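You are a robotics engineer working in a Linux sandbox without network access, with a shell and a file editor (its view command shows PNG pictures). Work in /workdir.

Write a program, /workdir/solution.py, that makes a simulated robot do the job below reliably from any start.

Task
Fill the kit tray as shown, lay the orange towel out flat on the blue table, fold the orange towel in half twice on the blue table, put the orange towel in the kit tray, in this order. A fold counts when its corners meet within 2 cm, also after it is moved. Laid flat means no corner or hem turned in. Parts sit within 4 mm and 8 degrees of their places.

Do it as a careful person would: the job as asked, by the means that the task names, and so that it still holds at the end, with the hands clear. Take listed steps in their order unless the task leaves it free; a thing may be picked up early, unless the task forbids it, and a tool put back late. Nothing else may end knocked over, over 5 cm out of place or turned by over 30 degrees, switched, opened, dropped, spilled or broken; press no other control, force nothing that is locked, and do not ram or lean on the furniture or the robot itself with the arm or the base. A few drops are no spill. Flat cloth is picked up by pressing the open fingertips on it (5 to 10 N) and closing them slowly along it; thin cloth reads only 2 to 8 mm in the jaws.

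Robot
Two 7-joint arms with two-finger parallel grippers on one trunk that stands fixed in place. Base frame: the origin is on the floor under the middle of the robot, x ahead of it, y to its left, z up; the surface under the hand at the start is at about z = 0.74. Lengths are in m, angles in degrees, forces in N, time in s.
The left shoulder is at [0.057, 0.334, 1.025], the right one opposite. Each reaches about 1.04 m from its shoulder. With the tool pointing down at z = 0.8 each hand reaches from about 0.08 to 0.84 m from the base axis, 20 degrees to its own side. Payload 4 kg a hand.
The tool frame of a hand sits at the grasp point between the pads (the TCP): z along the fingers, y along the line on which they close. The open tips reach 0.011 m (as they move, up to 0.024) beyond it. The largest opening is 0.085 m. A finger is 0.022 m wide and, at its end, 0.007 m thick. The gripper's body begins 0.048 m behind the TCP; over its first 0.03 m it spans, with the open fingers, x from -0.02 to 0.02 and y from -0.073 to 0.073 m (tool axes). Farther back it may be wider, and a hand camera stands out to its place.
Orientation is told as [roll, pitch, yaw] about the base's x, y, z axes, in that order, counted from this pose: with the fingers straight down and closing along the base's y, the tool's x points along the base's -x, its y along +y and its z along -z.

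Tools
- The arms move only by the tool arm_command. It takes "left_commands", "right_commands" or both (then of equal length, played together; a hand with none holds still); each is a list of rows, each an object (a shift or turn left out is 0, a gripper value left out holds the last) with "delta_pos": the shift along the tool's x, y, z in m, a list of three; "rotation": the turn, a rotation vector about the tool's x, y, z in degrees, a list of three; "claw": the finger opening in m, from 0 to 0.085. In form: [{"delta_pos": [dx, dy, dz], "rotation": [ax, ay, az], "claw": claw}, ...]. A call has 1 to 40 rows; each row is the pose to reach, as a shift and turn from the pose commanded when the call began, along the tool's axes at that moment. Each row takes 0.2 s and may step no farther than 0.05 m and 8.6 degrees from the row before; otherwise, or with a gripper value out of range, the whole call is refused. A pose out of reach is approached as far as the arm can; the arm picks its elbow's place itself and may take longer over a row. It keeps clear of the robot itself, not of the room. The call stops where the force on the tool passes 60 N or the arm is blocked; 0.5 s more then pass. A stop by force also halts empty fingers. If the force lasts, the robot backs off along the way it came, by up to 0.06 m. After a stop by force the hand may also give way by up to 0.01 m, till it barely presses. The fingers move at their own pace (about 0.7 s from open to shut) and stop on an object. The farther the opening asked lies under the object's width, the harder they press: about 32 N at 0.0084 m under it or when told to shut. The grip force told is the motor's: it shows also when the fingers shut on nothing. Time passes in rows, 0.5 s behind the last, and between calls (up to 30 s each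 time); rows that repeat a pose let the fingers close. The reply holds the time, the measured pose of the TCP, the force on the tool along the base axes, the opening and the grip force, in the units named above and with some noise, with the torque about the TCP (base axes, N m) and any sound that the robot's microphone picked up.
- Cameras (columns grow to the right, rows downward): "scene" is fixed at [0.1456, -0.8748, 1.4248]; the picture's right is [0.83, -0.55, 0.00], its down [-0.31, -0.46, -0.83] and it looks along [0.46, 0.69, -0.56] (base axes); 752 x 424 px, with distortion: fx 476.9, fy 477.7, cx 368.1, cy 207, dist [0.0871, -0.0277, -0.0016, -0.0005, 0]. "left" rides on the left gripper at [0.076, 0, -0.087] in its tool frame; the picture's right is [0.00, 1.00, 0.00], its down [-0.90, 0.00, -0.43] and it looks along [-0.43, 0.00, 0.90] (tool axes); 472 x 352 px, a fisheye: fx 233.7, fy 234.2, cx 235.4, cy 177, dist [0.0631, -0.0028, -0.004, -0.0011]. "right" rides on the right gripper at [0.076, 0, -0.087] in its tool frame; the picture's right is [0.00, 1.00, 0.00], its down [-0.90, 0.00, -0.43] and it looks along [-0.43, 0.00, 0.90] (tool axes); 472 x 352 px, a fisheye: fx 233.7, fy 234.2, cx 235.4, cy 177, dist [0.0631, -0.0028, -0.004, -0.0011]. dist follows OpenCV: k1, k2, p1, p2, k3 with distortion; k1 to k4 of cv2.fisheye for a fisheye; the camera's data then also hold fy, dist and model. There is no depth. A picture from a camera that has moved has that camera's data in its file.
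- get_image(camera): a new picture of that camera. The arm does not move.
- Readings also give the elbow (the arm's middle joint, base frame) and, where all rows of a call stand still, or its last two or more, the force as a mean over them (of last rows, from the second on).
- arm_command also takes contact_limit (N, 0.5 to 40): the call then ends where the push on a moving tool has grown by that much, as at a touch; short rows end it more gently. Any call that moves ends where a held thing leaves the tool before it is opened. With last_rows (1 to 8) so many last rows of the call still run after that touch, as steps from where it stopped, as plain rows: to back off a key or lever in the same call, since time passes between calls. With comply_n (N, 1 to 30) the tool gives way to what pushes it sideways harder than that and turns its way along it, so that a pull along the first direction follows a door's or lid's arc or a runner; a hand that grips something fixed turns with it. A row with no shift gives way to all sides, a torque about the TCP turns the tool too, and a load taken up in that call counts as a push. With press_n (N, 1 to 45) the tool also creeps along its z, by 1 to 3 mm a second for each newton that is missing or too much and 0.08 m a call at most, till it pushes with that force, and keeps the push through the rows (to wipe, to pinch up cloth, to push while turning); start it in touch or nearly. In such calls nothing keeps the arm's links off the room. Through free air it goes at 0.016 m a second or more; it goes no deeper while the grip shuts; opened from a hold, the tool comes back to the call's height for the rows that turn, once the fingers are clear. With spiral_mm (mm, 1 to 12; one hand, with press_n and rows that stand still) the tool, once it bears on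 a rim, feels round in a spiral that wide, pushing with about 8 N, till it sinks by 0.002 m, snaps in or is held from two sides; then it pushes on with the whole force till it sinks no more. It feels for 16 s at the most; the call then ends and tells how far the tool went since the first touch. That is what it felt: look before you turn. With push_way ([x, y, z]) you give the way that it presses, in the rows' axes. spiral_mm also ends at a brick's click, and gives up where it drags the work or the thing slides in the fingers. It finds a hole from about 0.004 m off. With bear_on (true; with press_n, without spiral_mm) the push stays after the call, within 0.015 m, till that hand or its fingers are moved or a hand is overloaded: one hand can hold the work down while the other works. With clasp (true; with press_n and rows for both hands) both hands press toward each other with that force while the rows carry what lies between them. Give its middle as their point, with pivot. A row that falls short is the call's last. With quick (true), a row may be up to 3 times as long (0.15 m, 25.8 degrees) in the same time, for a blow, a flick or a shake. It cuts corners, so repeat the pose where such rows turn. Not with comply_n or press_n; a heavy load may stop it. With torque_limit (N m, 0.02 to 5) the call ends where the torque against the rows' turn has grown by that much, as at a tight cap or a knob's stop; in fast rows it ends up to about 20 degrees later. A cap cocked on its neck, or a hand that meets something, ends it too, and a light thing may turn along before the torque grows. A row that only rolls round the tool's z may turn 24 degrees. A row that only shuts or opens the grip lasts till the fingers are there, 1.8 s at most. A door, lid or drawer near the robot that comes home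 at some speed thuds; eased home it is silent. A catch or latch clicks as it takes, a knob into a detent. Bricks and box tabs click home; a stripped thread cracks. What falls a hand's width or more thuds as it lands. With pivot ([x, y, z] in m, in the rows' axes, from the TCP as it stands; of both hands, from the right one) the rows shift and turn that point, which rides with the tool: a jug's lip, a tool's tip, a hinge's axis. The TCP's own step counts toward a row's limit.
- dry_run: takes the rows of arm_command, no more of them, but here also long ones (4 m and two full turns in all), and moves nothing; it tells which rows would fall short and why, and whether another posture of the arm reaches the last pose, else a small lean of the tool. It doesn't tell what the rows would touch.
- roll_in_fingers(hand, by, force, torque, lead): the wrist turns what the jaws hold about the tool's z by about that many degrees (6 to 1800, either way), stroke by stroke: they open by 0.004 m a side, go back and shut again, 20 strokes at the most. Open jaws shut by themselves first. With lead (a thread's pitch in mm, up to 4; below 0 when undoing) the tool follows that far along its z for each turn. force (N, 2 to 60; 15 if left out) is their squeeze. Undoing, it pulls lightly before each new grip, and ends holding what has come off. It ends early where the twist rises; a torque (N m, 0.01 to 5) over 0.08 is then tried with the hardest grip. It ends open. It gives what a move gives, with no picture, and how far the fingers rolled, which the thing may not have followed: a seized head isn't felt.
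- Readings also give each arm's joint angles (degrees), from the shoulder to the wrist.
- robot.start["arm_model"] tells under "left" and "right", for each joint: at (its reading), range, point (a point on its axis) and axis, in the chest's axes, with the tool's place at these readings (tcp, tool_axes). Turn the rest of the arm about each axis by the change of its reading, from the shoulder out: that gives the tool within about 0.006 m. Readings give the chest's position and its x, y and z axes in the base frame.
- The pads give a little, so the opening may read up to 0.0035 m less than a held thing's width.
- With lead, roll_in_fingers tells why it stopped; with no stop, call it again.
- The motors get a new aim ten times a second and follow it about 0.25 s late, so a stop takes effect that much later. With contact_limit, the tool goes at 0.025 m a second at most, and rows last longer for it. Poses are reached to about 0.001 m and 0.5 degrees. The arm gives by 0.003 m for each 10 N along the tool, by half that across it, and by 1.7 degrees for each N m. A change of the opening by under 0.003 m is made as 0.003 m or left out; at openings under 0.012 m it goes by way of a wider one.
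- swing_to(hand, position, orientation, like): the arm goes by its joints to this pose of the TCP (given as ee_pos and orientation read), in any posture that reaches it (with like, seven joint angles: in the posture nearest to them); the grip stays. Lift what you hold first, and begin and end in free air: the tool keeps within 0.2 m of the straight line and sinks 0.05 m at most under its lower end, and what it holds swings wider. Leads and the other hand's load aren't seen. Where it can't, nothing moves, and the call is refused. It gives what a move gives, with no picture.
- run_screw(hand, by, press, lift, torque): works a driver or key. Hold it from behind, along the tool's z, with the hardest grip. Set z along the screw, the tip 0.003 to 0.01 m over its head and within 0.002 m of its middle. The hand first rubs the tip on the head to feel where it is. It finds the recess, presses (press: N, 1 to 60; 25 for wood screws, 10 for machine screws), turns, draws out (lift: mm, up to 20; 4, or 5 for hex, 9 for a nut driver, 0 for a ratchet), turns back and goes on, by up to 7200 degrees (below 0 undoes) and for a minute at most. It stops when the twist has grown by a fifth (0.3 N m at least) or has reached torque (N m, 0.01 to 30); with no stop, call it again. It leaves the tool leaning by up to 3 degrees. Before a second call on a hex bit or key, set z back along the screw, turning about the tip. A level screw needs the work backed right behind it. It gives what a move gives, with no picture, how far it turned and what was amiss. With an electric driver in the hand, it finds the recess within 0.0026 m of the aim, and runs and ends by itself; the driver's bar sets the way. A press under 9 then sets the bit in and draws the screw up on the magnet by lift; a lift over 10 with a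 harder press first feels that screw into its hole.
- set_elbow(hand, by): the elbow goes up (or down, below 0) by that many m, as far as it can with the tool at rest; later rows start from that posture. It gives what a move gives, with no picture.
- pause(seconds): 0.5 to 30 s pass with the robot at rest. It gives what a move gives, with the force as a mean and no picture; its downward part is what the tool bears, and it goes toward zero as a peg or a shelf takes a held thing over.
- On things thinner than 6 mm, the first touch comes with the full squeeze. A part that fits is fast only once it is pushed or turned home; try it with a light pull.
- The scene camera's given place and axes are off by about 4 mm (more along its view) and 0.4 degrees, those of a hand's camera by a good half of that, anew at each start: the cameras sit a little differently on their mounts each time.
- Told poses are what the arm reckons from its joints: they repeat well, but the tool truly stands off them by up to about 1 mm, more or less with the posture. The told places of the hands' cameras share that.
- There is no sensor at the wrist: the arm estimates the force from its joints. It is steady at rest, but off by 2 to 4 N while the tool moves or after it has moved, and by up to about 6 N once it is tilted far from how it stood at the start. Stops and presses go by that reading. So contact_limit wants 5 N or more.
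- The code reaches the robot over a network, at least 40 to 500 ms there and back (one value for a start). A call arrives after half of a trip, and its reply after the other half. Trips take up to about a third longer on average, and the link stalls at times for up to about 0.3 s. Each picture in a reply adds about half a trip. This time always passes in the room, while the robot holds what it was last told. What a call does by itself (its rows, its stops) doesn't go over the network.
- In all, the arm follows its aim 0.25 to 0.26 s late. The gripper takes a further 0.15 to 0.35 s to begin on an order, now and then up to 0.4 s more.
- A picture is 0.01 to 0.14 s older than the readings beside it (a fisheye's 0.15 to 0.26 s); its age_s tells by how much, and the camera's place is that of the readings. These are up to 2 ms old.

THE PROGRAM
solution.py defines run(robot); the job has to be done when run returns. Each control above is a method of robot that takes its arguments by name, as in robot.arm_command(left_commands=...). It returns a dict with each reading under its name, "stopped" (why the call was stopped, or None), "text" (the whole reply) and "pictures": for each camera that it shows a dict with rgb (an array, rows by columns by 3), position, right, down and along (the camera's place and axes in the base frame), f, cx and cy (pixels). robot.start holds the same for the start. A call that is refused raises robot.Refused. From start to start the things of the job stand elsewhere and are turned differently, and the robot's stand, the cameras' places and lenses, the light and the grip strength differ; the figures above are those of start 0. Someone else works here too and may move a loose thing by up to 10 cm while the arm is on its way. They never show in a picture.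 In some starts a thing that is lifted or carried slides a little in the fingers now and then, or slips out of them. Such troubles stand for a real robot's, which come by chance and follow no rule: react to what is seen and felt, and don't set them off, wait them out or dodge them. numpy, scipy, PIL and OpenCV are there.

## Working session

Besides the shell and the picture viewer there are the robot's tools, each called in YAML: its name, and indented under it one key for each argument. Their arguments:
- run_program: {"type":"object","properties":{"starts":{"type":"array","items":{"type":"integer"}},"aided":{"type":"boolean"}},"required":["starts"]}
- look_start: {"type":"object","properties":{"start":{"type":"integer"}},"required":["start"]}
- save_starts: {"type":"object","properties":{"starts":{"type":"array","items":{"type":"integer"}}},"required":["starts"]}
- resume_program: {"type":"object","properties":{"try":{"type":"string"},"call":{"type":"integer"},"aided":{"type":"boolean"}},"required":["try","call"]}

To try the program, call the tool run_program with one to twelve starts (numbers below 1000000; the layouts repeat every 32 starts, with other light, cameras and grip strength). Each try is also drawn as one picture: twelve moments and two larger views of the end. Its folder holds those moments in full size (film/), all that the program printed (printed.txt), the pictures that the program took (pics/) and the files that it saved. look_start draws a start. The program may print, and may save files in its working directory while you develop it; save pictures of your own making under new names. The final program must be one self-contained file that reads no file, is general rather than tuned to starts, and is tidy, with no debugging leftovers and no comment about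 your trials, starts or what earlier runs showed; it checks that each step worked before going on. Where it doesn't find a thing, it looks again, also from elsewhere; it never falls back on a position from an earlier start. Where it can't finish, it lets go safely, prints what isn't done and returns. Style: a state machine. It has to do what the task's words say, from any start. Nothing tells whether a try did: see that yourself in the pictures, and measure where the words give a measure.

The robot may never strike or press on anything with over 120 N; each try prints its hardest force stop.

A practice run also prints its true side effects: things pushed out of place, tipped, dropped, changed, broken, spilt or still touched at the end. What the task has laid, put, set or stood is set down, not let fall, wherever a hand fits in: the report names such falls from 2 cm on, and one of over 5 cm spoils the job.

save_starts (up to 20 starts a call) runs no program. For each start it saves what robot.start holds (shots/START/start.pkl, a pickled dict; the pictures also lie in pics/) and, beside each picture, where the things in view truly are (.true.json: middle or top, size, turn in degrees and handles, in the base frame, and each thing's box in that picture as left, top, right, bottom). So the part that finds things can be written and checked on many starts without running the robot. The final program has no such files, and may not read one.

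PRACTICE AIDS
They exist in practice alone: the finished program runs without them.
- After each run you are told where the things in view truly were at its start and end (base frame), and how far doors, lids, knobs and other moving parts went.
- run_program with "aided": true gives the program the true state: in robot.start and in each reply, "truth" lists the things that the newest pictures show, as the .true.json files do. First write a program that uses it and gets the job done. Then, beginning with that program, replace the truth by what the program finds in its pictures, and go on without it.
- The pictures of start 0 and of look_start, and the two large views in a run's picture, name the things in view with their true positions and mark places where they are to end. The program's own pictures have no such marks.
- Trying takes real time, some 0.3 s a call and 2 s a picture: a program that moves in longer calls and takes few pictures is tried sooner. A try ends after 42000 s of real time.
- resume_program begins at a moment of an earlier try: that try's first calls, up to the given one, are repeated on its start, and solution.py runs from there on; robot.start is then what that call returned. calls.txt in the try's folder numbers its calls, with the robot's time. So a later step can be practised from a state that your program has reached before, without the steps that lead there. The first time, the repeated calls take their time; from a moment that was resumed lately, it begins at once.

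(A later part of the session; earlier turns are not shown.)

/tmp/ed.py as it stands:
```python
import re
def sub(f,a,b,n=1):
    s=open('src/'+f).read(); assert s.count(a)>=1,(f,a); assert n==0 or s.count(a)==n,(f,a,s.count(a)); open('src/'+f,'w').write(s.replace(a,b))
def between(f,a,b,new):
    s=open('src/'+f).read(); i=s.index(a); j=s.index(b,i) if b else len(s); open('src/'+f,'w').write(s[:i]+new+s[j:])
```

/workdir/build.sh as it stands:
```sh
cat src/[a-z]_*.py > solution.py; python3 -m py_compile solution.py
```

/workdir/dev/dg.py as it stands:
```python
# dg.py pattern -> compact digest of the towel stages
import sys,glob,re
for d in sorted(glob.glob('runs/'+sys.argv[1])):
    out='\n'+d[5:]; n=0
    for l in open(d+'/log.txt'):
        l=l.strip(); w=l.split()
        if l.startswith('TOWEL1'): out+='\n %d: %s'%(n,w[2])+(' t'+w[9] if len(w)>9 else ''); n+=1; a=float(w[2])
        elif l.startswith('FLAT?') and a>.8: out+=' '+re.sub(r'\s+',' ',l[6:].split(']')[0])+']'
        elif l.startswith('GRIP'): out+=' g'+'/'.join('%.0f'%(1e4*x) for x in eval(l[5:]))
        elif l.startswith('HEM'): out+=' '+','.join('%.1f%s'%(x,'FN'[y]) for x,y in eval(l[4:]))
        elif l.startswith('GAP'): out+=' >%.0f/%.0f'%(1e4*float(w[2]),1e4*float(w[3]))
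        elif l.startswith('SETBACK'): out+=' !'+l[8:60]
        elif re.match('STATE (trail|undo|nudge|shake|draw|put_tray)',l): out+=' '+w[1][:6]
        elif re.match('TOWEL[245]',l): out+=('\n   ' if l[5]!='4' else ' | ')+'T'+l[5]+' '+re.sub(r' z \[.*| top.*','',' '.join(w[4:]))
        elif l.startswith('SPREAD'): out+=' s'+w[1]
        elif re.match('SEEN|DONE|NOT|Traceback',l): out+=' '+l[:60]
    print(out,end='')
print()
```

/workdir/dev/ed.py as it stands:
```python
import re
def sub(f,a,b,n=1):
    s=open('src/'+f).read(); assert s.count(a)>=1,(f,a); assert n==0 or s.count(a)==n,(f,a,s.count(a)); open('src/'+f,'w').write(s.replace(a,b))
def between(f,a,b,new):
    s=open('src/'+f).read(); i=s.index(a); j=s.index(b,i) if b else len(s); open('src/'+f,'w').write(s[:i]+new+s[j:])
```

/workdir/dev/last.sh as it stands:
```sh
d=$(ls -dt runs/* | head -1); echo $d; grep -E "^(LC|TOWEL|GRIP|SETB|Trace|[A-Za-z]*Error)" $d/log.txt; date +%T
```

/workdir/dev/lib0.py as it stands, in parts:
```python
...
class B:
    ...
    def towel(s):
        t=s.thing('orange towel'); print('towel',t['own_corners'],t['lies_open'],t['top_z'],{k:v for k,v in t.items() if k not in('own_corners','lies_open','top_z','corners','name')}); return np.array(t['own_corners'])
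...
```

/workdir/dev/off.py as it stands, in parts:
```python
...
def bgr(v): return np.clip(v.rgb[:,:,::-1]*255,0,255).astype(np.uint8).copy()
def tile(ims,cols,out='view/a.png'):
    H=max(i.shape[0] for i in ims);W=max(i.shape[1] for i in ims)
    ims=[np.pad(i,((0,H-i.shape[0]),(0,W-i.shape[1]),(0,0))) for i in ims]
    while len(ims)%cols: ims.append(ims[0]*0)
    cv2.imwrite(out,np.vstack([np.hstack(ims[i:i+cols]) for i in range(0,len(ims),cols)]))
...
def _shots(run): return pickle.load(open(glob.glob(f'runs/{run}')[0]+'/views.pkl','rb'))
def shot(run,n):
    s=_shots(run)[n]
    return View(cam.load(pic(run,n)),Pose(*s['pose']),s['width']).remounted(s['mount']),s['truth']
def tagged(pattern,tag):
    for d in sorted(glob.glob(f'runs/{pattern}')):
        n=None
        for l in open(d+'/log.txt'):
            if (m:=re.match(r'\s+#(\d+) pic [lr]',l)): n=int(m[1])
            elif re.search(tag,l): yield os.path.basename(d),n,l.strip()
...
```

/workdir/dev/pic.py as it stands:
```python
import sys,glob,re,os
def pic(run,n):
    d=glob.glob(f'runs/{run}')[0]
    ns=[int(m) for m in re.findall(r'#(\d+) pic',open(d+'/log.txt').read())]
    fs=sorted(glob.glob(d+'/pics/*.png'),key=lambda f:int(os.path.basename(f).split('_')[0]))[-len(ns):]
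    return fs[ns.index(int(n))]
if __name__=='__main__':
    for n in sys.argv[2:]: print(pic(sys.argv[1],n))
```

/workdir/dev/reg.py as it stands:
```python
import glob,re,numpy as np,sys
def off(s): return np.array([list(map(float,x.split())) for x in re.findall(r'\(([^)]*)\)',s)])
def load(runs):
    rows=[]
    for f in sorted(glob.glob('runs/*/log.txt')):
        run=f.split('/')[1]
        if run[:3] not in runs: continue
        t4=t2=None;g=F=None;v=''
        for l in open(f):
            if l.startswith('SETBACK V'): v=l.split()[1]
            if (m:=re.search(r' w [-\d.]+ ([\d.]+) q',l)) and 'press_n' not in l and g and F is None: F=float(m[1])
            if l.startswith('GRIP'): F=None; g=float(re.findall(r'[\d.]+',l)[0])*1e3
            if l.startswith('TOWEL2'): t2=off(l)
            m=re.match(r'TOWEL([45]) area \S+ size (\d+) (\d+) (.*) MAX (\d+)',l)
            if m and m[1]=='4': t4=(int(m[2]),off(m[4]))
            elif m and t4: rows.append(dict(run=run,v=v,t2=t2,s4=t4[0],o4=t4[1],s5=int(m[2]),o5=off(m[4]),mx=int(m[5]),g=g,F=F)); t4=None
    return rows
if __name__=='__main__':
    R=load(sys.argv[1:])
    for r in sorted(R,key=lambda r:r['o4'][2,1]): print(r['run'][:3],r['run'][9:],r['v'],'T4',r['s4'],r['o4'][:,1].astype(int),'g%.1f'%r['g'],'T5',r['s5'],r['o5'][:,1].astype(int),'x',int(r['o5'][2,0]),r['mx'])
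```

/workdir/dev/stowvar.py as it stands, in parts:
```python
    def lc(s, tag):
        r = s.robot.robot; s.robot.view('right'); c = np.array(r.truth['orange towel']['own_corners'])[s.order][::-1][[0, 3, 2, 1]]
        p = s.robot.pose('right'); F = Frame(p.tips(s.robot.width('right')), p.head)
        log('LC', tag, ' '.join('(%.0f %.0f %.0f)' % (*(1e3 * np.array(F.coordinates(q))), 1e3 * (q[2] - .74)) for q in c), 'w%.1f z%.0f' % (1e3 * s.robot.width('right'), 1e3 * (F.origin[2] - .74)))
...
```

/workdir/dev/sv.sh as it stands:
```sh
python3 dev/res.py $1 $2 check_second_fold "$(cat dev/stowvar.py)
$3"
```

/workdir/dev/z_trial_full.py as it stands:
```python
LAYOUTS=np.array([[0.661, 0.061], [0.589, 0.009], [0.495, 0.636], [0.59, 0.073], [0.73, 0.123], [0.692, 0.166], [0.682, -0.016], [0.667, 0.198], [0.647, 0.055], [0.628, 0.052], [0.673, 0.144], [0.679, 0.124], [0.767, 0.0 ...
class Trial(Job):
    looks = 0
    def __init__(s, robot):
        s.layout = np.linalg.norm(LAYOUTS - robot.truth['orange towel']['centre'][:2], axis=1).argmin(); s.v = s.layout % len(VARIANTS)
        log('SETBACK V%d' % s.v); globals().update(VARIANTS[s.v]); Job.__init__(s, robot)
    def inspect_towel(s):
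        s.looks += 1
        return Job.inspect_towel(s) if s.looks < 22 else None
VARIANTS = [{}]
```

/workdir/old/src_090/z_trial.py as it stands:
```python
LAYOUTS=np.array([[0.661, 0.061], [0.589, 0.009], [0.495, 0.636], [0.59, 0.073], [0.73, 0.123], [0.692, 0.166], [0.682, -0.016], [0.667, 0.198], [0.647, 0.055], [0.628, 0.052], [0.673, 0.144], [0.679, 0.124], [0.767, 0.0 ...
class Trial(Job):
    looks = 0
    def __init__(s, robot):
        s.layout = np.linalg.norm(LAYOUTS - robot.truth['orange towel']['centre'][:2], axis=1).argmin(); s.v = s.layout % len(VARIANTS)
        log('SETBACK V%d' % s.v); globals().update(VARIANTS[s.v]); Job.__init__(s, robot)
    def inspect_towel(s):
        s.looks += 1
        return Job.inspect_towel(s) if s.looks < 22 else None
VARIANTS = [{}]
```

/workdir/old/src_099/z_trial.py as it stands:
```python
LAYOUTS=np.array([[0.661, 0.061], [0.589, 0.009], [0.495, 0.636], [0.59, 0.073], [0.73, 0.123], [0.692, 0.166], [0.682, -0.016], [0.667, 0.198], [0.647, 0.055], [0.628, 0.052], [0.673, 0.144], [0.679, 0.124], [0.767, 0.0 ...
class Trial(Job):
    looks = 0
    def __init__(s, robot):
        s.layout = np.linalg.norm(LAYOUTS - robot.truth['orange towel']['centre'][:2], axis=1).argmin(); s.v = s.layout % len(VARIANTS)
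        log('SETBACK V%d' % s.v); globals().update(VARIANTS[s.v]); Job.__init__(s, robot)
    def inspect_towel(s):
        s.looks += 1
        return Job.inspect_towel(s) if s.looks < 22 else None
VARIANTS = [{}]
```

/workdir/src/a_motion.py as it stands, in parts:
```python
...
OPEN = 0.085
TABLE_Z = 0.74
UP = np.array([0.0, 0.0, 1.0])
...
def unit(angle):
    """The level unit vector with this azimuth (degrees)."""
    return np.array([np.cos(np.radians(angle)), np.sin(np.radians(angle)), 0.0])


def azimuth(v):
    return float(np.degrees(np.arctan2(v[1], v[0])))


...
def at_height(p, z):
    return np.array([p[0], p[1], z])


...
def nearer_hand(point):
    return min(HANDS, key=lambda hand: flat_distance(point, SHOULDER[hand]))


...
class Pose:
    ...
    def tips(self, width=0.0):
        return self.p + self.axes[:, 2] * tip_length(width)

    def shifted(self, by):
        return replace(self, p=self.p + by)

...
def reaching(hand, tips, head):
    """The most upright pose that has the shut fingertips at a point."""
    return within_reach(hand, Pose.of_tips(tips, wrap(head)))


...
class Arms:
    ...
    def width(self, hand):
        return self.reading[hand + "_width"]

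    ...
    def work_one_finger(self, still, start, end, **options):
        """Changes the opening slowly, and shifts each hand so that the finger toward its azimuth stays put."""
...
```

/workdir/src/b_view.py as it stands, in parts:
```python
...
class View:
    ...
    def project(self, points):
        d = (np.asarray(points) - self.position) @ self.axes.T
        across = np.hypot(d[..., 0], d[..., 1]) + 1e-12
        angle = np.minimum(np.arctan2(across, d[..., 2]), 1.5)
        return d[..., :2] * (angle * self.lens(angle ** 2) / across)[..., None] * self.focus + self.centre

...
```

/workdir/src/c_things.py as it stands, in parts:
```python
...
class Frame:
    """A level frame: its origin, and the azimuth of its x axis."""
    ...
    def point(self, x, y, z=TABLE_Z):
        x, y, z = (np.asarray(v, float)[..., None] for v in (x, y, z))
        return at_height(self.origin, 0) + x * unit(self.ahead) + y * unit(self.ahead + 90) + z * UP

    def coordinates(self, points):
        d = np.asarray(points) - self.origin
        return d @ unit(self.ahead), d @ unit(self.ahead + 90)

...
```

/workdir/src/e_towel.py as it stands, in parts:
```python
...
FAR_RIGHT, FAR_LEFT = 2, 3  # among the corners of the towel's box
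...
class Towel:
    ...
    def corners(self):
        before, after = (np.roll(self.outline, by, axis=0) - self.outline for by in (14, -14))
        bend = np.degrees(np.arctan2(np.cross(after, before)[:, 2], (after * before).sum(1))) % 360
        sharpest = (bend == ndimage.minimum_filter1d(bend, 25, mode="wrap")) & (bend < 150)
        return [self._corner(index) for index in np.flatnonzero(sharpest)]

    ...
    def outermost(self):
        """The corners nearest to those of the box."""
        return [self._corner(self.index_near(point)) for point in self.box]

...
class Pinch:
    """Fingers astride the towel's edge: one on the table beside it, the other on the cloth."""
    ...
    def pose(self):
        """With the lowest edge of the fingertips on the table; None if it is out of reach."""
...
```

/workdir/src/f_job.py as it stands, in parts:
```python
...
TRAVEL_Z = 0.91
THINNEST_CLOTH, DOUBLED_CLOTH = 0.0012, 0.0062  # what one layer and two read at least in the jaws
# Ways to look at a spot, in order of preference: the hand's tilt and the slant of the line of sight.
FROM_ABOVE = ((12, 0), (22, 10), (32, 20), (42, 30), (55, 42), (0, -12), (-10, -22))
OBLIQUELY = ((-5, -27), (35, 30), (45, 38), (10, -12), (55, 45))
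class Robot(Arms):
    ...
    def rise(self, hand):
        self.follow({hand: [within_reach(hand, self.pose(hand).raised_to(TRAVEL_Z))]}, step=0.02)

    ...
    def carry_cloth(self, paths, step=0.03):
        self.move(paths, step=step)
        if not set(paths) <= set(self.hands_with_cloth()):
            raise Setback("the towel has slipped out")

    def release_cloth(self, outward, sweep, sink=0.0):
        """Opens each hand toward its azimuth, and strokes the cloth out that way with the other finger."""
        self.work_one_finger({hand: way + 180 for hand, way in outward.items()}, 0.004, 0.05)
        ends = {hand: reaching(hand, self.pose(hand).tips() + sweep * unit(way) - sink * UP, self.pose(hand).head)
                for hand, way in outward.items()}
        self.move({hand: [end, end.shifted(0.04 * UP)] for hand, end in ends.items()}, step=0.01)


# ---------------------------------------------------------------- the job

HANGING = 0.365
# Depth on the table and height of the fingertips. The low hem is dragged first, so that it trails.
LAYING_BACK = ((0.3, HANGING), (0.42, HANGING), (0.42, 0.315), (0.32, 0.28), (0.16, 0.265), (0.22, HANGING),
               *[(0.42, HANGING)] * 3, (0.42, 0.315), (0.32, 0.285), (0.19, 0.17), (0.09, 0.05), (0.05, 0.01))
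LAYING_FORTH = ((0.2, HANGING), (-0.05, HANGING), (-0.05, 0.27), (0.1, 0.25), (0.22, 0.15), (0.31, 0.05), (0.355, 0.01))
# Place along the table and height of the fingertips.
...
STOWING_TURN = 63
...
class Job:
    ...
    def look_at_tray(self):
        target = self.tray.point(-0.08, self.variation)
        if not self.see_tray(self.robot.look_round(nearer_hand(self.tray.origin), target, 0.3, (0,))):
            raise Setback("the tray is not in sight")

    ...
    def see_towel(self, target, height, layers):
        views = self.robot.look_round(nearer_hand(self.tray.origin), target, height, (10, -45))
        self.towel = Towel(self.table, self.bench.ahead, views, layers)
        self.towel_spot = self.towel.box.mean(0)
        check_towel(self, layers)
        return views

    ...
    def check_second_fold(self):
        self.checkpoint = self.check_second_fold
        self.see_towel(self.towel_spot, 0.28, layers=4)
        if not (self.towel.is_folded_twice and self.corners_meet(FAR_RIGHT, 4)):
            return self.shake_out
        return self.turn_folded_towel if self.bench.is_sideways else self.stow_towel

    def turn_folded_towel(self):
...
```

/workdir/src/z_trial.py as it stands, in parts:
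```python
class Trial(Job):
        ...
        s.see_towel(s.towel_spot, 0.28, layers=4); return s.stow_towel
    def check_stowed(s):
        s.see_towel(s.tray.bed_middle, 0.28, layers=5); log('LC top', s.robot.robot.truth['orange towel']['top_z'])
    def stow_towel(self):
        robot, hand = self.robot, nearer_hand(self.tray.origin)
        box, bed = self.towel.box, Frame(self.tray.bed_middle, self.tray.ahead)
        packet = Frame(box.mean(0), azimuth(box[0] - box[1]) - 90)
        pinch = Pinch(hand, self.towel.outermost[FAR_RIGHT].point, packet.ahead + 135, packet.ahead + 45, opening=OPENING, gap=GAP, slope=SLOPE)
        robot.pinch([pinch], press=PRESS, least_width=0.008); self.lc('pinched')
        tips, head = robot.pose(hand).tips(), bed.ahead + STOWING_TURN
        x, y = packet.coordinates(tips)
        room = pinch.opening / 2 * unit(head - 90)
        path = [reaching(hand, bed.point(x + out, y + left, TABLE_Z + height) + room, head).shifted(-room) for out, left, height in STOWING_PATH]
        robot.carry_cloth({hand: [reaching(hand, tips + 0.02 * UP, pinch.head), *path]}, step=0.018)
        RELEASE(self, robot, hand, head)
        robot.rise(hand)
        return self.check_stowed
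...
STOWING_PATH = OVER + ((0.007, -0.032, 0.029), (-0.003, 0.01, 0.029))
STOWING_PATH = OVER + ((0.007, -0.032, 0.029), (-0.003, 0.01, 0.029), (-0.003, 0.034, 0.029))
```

```bash
cd /workdir && sh dev/sv.sh 091_start221 315 "STOWING_PATH = OVER + ((0.007, -0.032, 0.029), (-0.003, 0.01, 0.029), (-0.003, 0.052, 0.029))"; for s in 238 239 241; do grep -n "STATE stow_towel" -B3 runs/097_start$s/log.txt | grep -o "#[0-9]* pic" | head -1; done
```

```text
#299 pic
#322 pic
#286 pic
```

resume_program:
  try: "091_start221"
  call: 315
  aided: true

```text
start 221: the program ran to its end; ended at 788 s after 23 calls; force stops 0; side effects: none; picture: runs/101_start221/film.png
truly, at the start (base frame, m): gloss bottle middle [0.516, 0.237, 0.798], turned -63.0 degrees; rain repellent bottle middle [0.785, 0.267, 0.783], turned 2.0 degrees; scent vial middle [0.703, 0.245, 0.773], turned -43.0 degrees; wax pot middle [0.489, 0.338, 0.764], turned -160.0 degrees; applicator block middle [0.426, 0.124, 0.766], turned 84.0 degrees; orange towel middle [0.612, 0.015, 0.759], its own corners [[0.654, 0.09, 0.743], [0.7, -0.05, 0.747], [0.602, -0.12, 0.743], [0.517, 0.12, 0.743]], 35% lying open; blue table top [0.744, -0.16, 0.74], turned -90.0 degrees; kit tray top [0.545, -0.495, 0.744], turned -90.0 degrees
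truly, at the end (base frame, m): gloss bottle middle [0.702, -0.399, 0.806], turned -109.0 degrees; rain repellent bottle middle [0.703, -0.448, 0.791], turned -167.0 degrees; scent vial middle [0.702, -0.489, 0.781], turned 164.0 degrees; wax pot middle [0.702, -0.54, 0.772], turned -172.0 degrees; applicator block middle [0.701, -0.597, 0.774], turned -90.0 degrees; orange towel middle [0.547, -0.455, 0.757], its own corners [[0.626, -0.518, 0.767], [0.629, -0.521, 0.747], [0.63, -0.527, 0.75], [0.628, -0.532, 0.753]], 25% lying open; blue table top [0.744, -0.16, 0.74], turned -90.0 degrees; kit tray top [0.545, -0.496, 0.744], turned -90.0 degrees; kit tray middle [0.58, -0.496, 0.756], turned -90.0 degrees; folded t-shirt middle [0.615, 0.828, 0.769], turned -89.0 degrees; folded t-shirt middle [0.611, 0.818, 0.749], turned -91.0 degrees; leaflet middle [0.887, -0.529, 0.873], turned -97.0 degrees
```

```bash
cd /workdir && sh dev/last.sh
```

```text
runs/101_start221
TOWEL4 area 0.25 size 179 175 (-0 -17) (3 -14) (4 -16) MAX 17 z [21 14  9  3]
GRIP [0.0117]
LC pinched (18 -5 56) (-0 -7 21) (3 -6 15) (1 -5 10) w11.7 z9
LC there F40 (18 -0 71) (-0 -5 38) (3 -4 32) (1 -4 27) w10.8 z25
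TOWEL5 area 0.26 size 180 190 (2 -14) (4 -9) (3 -3) MAX 14 z [27 13 10  7]
LC top 0.784
14:50:37
```

```bash
cd /workdir; rm -f view/a.png; cat > dev/lastpics.py <<'E'
exec(open('dev/off.py').read())
ims=[]
for pat in sys.argv[1:]:
  for r,n,l in tagged(pat,'^TOWEL5'):
    for k in sorted(k for k in _shots(r) if k<=n)[-2:]:
        v,T=shot(r,k); c=np.int32(v.project(np.array([T['orange towel']['centre']]))[0]); ims.append(cv2.resize(cv2.getRectSubPix(bgr(v),(270,270),tuple(map(float,c))),None,fx=1.4,fy=1.4))
tile(ims,4)
E
python3 dev/lastpics.py "100_*" "101_*"; sh dev/sv.sh 097_start238 299 "STOWING_PATH = OVER + ((0.007, -0.032, 0.029), (-0.003, 0.01, 0.029), (-0.003, 0.052, 0.029))"
```

```text
(no output)
```

View /workdir/view/a.png

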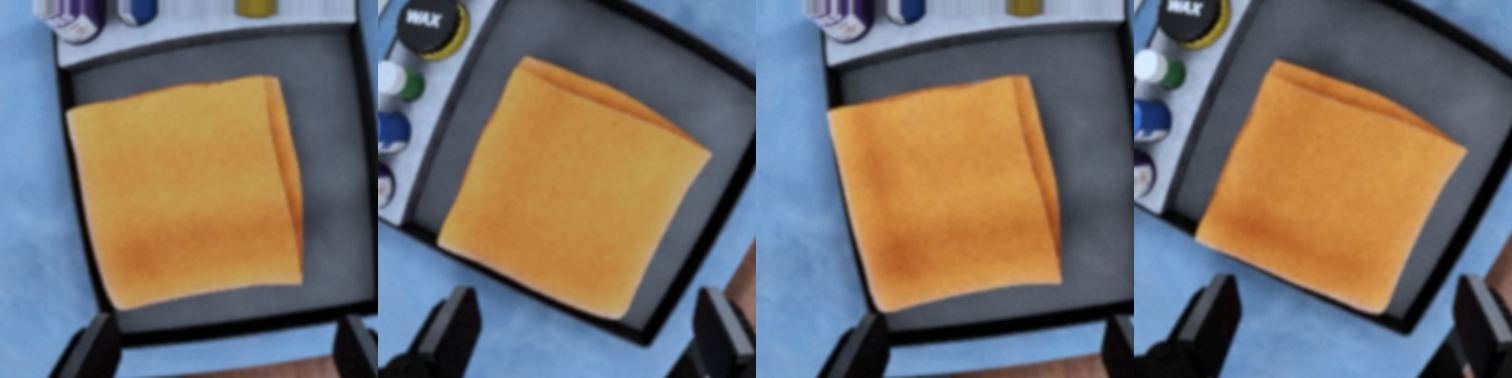

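resume_program:
  try: "097_start238"
  call: 299
  aided: true

```text
start 238: the program ran to its end; ended at 708 s after 23 calls; force stops 0; side effects: none; picture: runs/102_start238/film.png
truly, at the start (base frame, m): gloss bottle middle [0.485, -0.045, 0.798], turned -96.0 degrees; rain repellent bottle middle [0.72, 0.401, 0.783], turned 45.0 degrees; scent vial middle [0.511, 0.31, 0.773], turned 19.0 degrees; wax pot middle [0.674, 0.282, 0.764], turned 23.0 degrees; applicator block middle [0.603, 0.214, 0.766], turned -167.0 degrees; orange towel middle [0.634, 0.036, 0.76], its own corners [[0.698, 0.1, 0.745], [0.712, -0.045, 0.744], [0.601, -0.1, 0.757], [0.564, 0.163, 0.743]], 35% lying open; blue table top [0.744, -0.11, 0.74], turned -90.0 degrees; kit tray top [0.545, -0.445, 0.744], turned -90.0 degrees
truly, at the end (base frame, m): gloss bottle middle [0.702, -0.347, 0.806], turned -126.0 degrees; rain repellent bottle middle [0.703, -0.397, 0.791], turned -104.0 degrees; scent vial middle [0.703, -0.436, 0.781], turned 34.0 degrees; wax pot middle [0.702, -0.488, 0.772], turned -116.0 degrees; applicator block middle [0.702, -0.545, 0.774], turned 90.0 degrees; orange towel middle [0.542, -0.405, 0.756], its own corners [[0.626, -0.466, 0.766], [0.627, -0.463, 0.747], [0.631, -0.478, 0.747], [0.632, -0.478, 0.753]], 25% lying open; blue table top [0.744, -0.11, 0.74], turned -90.0 degrees; kit tray top [0.545, -0.445, 0.744], turned -90.0 degrees; kit tray middle [0.58, -0.445, 0.756], turned -90.0 degrees; folded t-shirt middle [0.615, 0.878, 0.769], turned -89.0 degrees; folded t-shirt middle [0.611, 0.868, 0.749], turned -91.0 degrees; leaflet middle [0.898, -0.407, 0.873], turned -85.0 degrees
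```

```bash
cd /workdir && sh dev/last.sh
```

```text
runs/102_start238
TOWEL4 area 0.25 size 180 175 (6 -13) (11 -13) (11 -9) MAX 17 z [21 14  8  3]
GRIP [0.0126]
LC pinched (9 -11 58) (-1 -6 19) (1 -5 14) (1 -4 10) w12.6 z9
LC there F28 (10 -4 72) (-1 -5 34) (2 -5 28) (2 -4 25) w11.8 z23
TOWEL5 area 0.26 size 184 185 (5 -12) (4 -12) (1 3) MAX 16 z [26 13  7  7]
LC top 0.784
15:05:53
```

```bash
cd /workdir && sh dev/sv.sh 097_start238 299 "STOWING_PATH = OVER + ((0.007, -0.032, 0.029), (-0.003, 0.01, 0.029), (-0.003, 0.06, 0.029), (-0.003, 0.03, 0.029))"
```

```text
(no output)
```

resume_program:
  try: "097_start238"
  call: 299
  aided: true

```text
start 238: the program ran to its end; ended at 709 s after 23 calls; force stops 0; side effects: none; picture: runs/103_start238/film.png
truly, at the start (base frame, m): gloss bottle middle [0.485, -0.045, 0.798], turned -96.0 degrees; rain repellent bottle middle [0.72, 0.401, 0.783], turned 45.0 degrees; scent vial middle [0.511, 0.31, 0.773], turned 19.0 degrees; wax pot middle [0.674, 0.282, 0.764], turned 23.0 degrees; applicator block middle [0.603, 0.214, 0.766], turned -167.0 degrees; orange towel middle [0.634, 0.036, 0.76], its own corners [[0.698, 0.1, 0.745], [0.712, -0.045, 0.744], [0.601, -0.1, 0.757], [0.564, 0.163, 0.743]], 35% lying open; blue table top [0.744, -0.11, 0.74], turned -90.0 degrees; kit tray top [0.545, -0.445, 0.744], turned -90.0 degrees
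truly, at the end (base frame, m): gloss bottle middle [0.702, -0.347, 0.806], turned -126.0 degrees; rain repellent bottle middle [0.703, -0.397, 0.791], turned -104.0 degrees; scent vial middle [0.703, -0.436, 0.781], turned 34.0 degrees; wax pot middle [0.702, -0.488, 0.772], turned -116.0 degrees; applicator block middle [0.702, -0.545, 0.774], turned 90.0 degrees; orange towel middle [0.54, -0.417, 0.756], its own corners [[0.623, -0.478, 0.765], [0.627, -0.476, 0.747], [0.629, -0.488, 0.747], [0.629, -0.491, 0.754]], 26% lying open; blue table top [0.744, -0.11, 0.74], turned -90.0 degrees; kit tray top [0.545, -0.445, 0.744], turned -90.0 degrees; kit tray middle [0.58, -0.445, 0.756], turned -90.0 degrees; folded t-shirt middle [0.615, 0.878, 0.769], turned -89.0 degrees; folded t-shirt middle [0.611, 0.868, 0.749], turned -91.0 degrees; leaflet middle [0.898, -0.407, 0.873], turned -85.0 degrees
```

```bash
cd /workdir && sh dev/last.sh; sh dev/sv.sh 097_start238 299 ""
```

```text
runs/103_start238
TOWEL4 area 0.25 size 180 175 (6 -13) (11 -13) (11 -9) MAX 17 z [21 14  8  3]
GRIP [0.0129]
LC pinched (11 -10 56) (-0 -7 21) (1 -6 15) (2 -5 9) w12.9 z9
LC there F27 (11 -4 73) (0 -5 37) (1 -4 31) (2 -5 25) w12.6 z25
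TOWEL5 area 0.26 size 192 179 (5 -14) (5 -11) (4 2) MAX 15 z [25 14  7  7]
LC top 0.779
15:11:31
```

resume_program:
  try: "097_start238"
  call: 299
  aided: true

```text
start 238: the program ran to its end; ended at 707 s after 23 calls; force stops 0; side effects: none; picture: runs/104_start238/film.png
truly, at the start (base frame, m): gloss bottle middle [0.485, -0.045, 0.798], turned -96.0 degrees; rain repellent bottle middle [0.72, 0.401, 0.783], turned 45.0 degrees; scent vial middle [0.511, 0.31, 0.773], turned 19.0 degrees; wax pot middle [0.674, 0.282, 0.764], turned 23.0 degrees; applicator block middle [0.603, 0.214, 0.766], turned -167.0 degrees; orange towel middle [0.634, 0.036, 0.76], its own corners [[0.698, 0.1, 0.745], [0.712, -0.045, 0.744], [0.601, -0.1, 0.757], [0.564, 0.163, 0.743]], 35% lying open; blue table top [0.744, -0.11, 0.74], turned -90.0 degrees; kit tray top [0.545, -0.445, 0.744], turned -90.0 degrees
truly, at the end (base frame, m): gloss bottle middle [0.702, -0.347, 0.806], turned -126.0 degrees; rain repellent bottle middle [0.703, -0.397, 0.791], turned -104.0 degrees; scent vial middle [0.703, -0.436, 0.781], turned 34.0 degrees; wax pot middle [0.702, -0.488, 0.772], turned -116.0 degrees; applicator block middle [0.702, -0.545, 0.774], turned 90.0 degrees; orange towel middle [0.542, -0.436, 0.756], its own corners [[0.627, -0.5, 0.763], [0.622, -0.491, 0.747], [0.633, -0.508, 0.747], [0.633, -0.511, 0.752]], 27% lying open; blue table top [0.744, -0.11, 0.74], turned -90.0 degrees; kit tray top [0.545, -0.445, 0.744], turned -90.0 degrees; kit tray middle [0.58, -0.445, 0.756], turned -90.0 degrees; folded t-shirt middle [0.615, 0.878, 0.769], turned -89.0 degrees; folded t-shirt middle [0.611, 0.868, 0.749], turned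 -91.0 degrees; leaflet middle [0.898, -0.407, 0.873], turned -85.0 degrees
```

```bash
cd /workdir && sh dev/last.sh
```

```text
runs/104_start238
TOWEL4 area 0.25 size 180 175 (6 -13) (11 -13) (11 -9) MAX 17 z [21 14  8  3]
GRIP [0.0115]
LC pinched (9 -11 58) (-0 -6 20) (1 -5 16) (3 -5 9) w11.5 z9
LC there F28 (10 -4 73) (1 -4 36) (3 -3 32) (4 -4 25) w11.1 z25
TOWEL5 area 0.27 size 191 179 (5 -12) (5 -9) (-4 10) MAX 23 z [23 12  7  7]
LC top 0.773
15:14:37
```

```bash
cd /workdir; grep -n "GRIP" -B1 -A2 runs/104_start238/log.txt | cut -c1-120; sed -n '298,318p' runs/104_start238/calls.txt | cut -c1-50 | tr '\n' ';'; cat dev/held.sh; python3 dev/reg.py 089 091 | awk '{print $0}' | sed -E 's/.*(g[0-9.]+).* ([0-9]+)$/\1:\2/' | sort | tr '\n' ' '
```

```text
16-   #12 684.4 r [0.5649, -0.0932, 0.7736] [-8.1, 0.7, -134.2] F [2.9, -3.5, 11.4] w 0.0115 29.8 q [9, 54, -22, 78, 12,
17:GRIP [0.0115]
18-   #13 pic right
19-LC pinched (9 -11 58) (-0 -6 20) (1 -5 16) (3 -5 9) w11.5 z9
298 662.5 s arm_command;299 662.7 s get_image;300 663.9 s pause;301 664.1 s get_image;302 666.4 s arm_command;303 667.2 s arm_command;304 667.4 s get_image;305 670.2 s arm_command;306 671.0 s arm_command;307 671.2 s get_image;308 675.6 s arm_command;309 677.3 s arm_command;310 678.7 s arm_command;311 684.4 s arm_command;312 684.6 s get_image;313 691.8 s arm_command;314 691.9 s get_image;315 696.9 s arm_command;316 699.0 s arm_command;317 702.4 s arm_command;318 703.3 s arm_command;(cat dev/trial_held.py; echo "$1") > src/z_trial.py; sh build.sh
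g10.4:14 g10.5:20 g10.8:16 g10.8:18 g10.8:25 g11.1:17 g11.3:22 g11.6:16 g11.7:10 g11.7:15 g11.8:16 g11.9:14 g12.0:15 g12.2:17 g12.4:12 g12.7:15 g13.0:17 g13.1:16 g13.2:17 g13.6:16 g13.7:13 g14.0:14 g14.8:13 g15.2:10 
```

```bash
cd /workdir && cat > dev/repinch.py <<'E'
    n = 0
    def check_second_fold(s):
        s.see_towel(s.towel_spot, 0.28, layers=4); s.n += 1; return s.again if s.n <= len(TRIES) else None
    def again(self):
        robot, hand = self.robot, nearer_hand(self.tray.origin); P = {**dict(opening=.085, gap=.002, slope=8, press=12, skew=0), **TRIES[self.n - 1]}; press, skew = P.pop('press'), P.pop('skew')
        box = self.towel.box; packet = Frame(box.mean(0), azimuth(box[0] - box[1]) - 90 + skew)
        pinch = Pinch(hand, self.towel.outermost[FAR_RIGHT].point, packet.ahead + 135, packet.ahead + 45, **P)
        robot.pinch([pinch], press=press, least_width=0.004); self.lc('pinched %s' % TRIES[self.n - 1])
        robot.carry_cloth({hand: [reaching(hand, at_height(robot.pose(hand).tips(), TABLE_Z + 0.025), pinch.head)]}, step=0.018)
        robot.work_one_finger({hand: pinch.inward}, 0.012, pinch.opening)
        robot.rise(hand)
        return self.check_second_fold
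E
cat > dev/rp.sh <<'E'
python3 dev/res.py $1 $2 check_second_fold "$(head -4 dev/stowvar.py; cat dev/repinch.py)
TRIES = $3"
E
sh dev/rp.sh 097_start238 299 "[{}]*6"
```

```text
(no output)
```

resume_program:
  try: "097_start238"
  call: 299
  aided: true

```text
start 238: the program ran to its end; ended at 842 s after 92 calls; force stops 0; side effects: none; picture: runs/105_start238/film.png
truly, at the start (base frame, m): gloss bottle middle [0.485, -0.045, 0.798], turned -96.0 degrees; rain repellent bottle middle [0.72, 0.401, 0.783], turned 45.0 degrees; scent vial middle [0.511, 0.31, 0.773], turned 19.0 degrees; wax pot middle [0.674, 0.282, 0.764], turned 23.0 degrees; applicator block middle [0.603, 0.214, 0.766], turned -167.0 degrees; orange towel middle [0.634, 0.036, 0.76], its own corners [[0.698, 0.1, 0.745], [0.712, -0.045, 0.744], [0.601, -0.1, 0.757], [0.564, 0.163, 0.743]], 35% lying open; blue table top [0.744, -0.11, 0.74], turned -90.0 degrees; kit tray top [0.545, -0.445, 0.744], turned -90.0 degrees
truly, at the end (base frame, m): gloss bottle middle [0.702, -0.347, 0.806], turned -126.0 degrees; rain repellent bottle middle [0.703, -0.397, 0.791], turned -104.0 degrees; scent vial middle [0.703, -0.436, 0.781], turned 34.0 degrees; wax pot middle [0.702, -0.488, 0.772], turned -116.0 degrees; applicator block middle [0.702, -0.545, 0.774], turned 90.0 degrees; orange towel middle [0.502, -0.045, 0.751], its own corners [[0.592, -0.089, 0.761], [0.596, -0.102, 0.743], [0.597, -0.105, 0.748], [0.597, -0.107, 0.754]], 26% lying open; blue table top [0.744, -0.11, 0.74], turned -90.0 degrees; kit tray top [0.545, -0.445, 0.744], turned -90.0 degrees; folded t-shirt middle [0.615, 0.878, 0.769], turned -89.0 degrees; folded t-shirt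 middle [0.611, 0.868, 0.749], turned -91.0 degrees
```

```bash
cd /workdir && sh dev/last.sh | grep -v GRIP
```

```text
runs/105_start238
TOWEL4 area 0.25 size 180 175 (6 -13) (11 -13) (11 -9) MAX 17 z [21 14  8  3]
LC pinched {} (10 -11 56) (-0 -6 21) (1 -5 16) (3 -5 9) w11.5 z9
TOWEL4 area 0.24 size 184 174 (3 -16) (3 -16) (4 -11) MAX 16 z [22 13  7  3]
LC pinched {} (13 -5 62) (-0 -7 21) (1 -6 14) (4 -4 11) w13.3 z9
TOWEL4 area 0.25 size 184 174 (4 -17) (4 -15) (3 -10) MAX 18 z [22 13  8  3]
LC pinched {} (16 -1 59) (-0 -7 20) (1 -5 13) (4 -4 9) w13.3 z9
TOWEL4 area 0.24 size 185 174 (4 -18) (3 -16) (2 -11) MAX 18 z [21 14  8  3]
LC pinched {} (17 -1 59) (-1 -6 21) (1 -6 14) (3 -4 9) w12.9 z9
TOWEL4 area 0.24 size 184 174 (2 -19) (3 -17) (2 -13) MAX 19 z [21 14  8  3]
LC pinched {} (17 -3 59) (-1 -7 21) (1 -6 14) (2 -4 10) w12.9 z9
TOWEL4 area 0.24 size 184 174 (2 -19) (4 -17) (2 -15) MAX 19 z [21 14  8  3]
LC pinched {} (17 -2 58) (-2 -6 21) (-0 -6 14) (1 -4 9) w12.9 z9
TOWEL4 area 0.24 size 185 174 (1 -19) (2 -17) (1 -14) MAX 19 z [21 14  8  3]
15:24:40
```

```bash
cd /workdir; python3 - <<'E'
exec(open('dev/ed.py').read())
between('f_job.py','    def stow_towel(self):','    def check_stowed','''    def take_folded_towel(self):
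        """Pinches the four corners. A thin bite lets the lowest one creep out, so it is taken anew."""
        robot, hand = self.robot, nearer_hand(self.tray.origin)
        self.look_at_tray()
        for least in (FULL_BITE, FULL_BITE, 0.0):
            ahead = self.towel.frame.ahead
            robot.pinch([Pinch(hand, self.towel.outermost[FAR_RIGHT].point, ahead + 135, ahead + 45,
                               opening=OPEN, gap=0.002, slope=8)], press=12, least_width=0.008)
            if robot.width(hand) > least:
                return self.stow_towel
            robot.lift_corners(hand)
            robot.release_corners(hand)
            self.see_towel(self.towel_spot, 0.28, layers=4)

    def stow_towel(self):
        """Draws the towel over the rim into the tray."""
        robot, hand = self.robot, nearer_hand(self.tray.origin)
        bed, head = Frame(self.tray.bed_middle, self.tray.ahead), self.tray.ahead + STOWING_TURN
        x, y = self.towel.frame.coordinates(robot.pose(hand).tips())
        room = OPEN / 2 * unit(head - 90)  # the hand goes this much farther as it opens
        path = [reaching(hand, bed.point(x + out, y + left, TABLE_Z + height) + room, head).shifted(-room)
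                for out, left, height in STOWING_PATH]
        robot.lift_corners(hand, onward=path)
        robot.release_corners(hand)
        return self.check_stowed

''')
sub('f_job.py','else self.stow_towel\n','else self.take_folded_towel\n')
sub('f_job.py','''            robot.lift_corners(hand)
            robot.release_corners(hand)
''','''            robot.move_folded_cloth(hand, [])
''')
sub('f_job.py','''        robot.lift_corners(hand, onward=path)
        robot.release_corners(hand)
''','''        robot.move_folded_cloth(hand, path)
''')
sub('f_job.py','''for hand, end in ends.items()}, step=0.01)
''','''for hand, end in ends.items()}, step=0.01)

    def move_folded_cloth(self, hand, path):
        """Lifts the pinched corners a little, takes them along the path, and lets them unroll there."""
        here = self.pose(hand)
        path = [reaching(hand, here.tips() + 0.02 * UP, here.head), *path]
        self.carry_cloth({hand: path}, step=0.018)
        self.work_one_finger({hand: path[-1].head + 90}, 0.012, OPEN)
        self.rise(hand)
''')
sub('f_job.py','''read at least in the jaws
''','''read at least in the jaws
FULL_BITE = 0.0116  # what four layers read at least, when each lies looped between the pads
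''')
E
cp dev/z_trial_full.py src/z_trial.py; cat >> src/z_trial.py <<'E'
VARIANTS = [{}, dict(STOWING_PATH=STOWING_PATH + ((-0.003, 0.06, 0.029), (-0.003, 0.03, 0.029)))]
E
sh build.sh; python3 -c "import solution"; cat > dev/d2.sh <<'E'
python3 dev/dg.py "$1" | sed -E 's/ [0-9.]+[FN](,[0-9.]+[FN])*//; s/ \[[0-9 ]+\]//; s/ >[0-9/]+//; s/^ [0-9]+: ([0-9.]+) t[0-9]+( +g[0-9/]+)*/ \1/; s/!a move ended early[^!]*/!slip /g' | tr -d '\n' | sed -E 's/[0-9]+_start/\n/g'; echo
E
```

```text
(no output)
```

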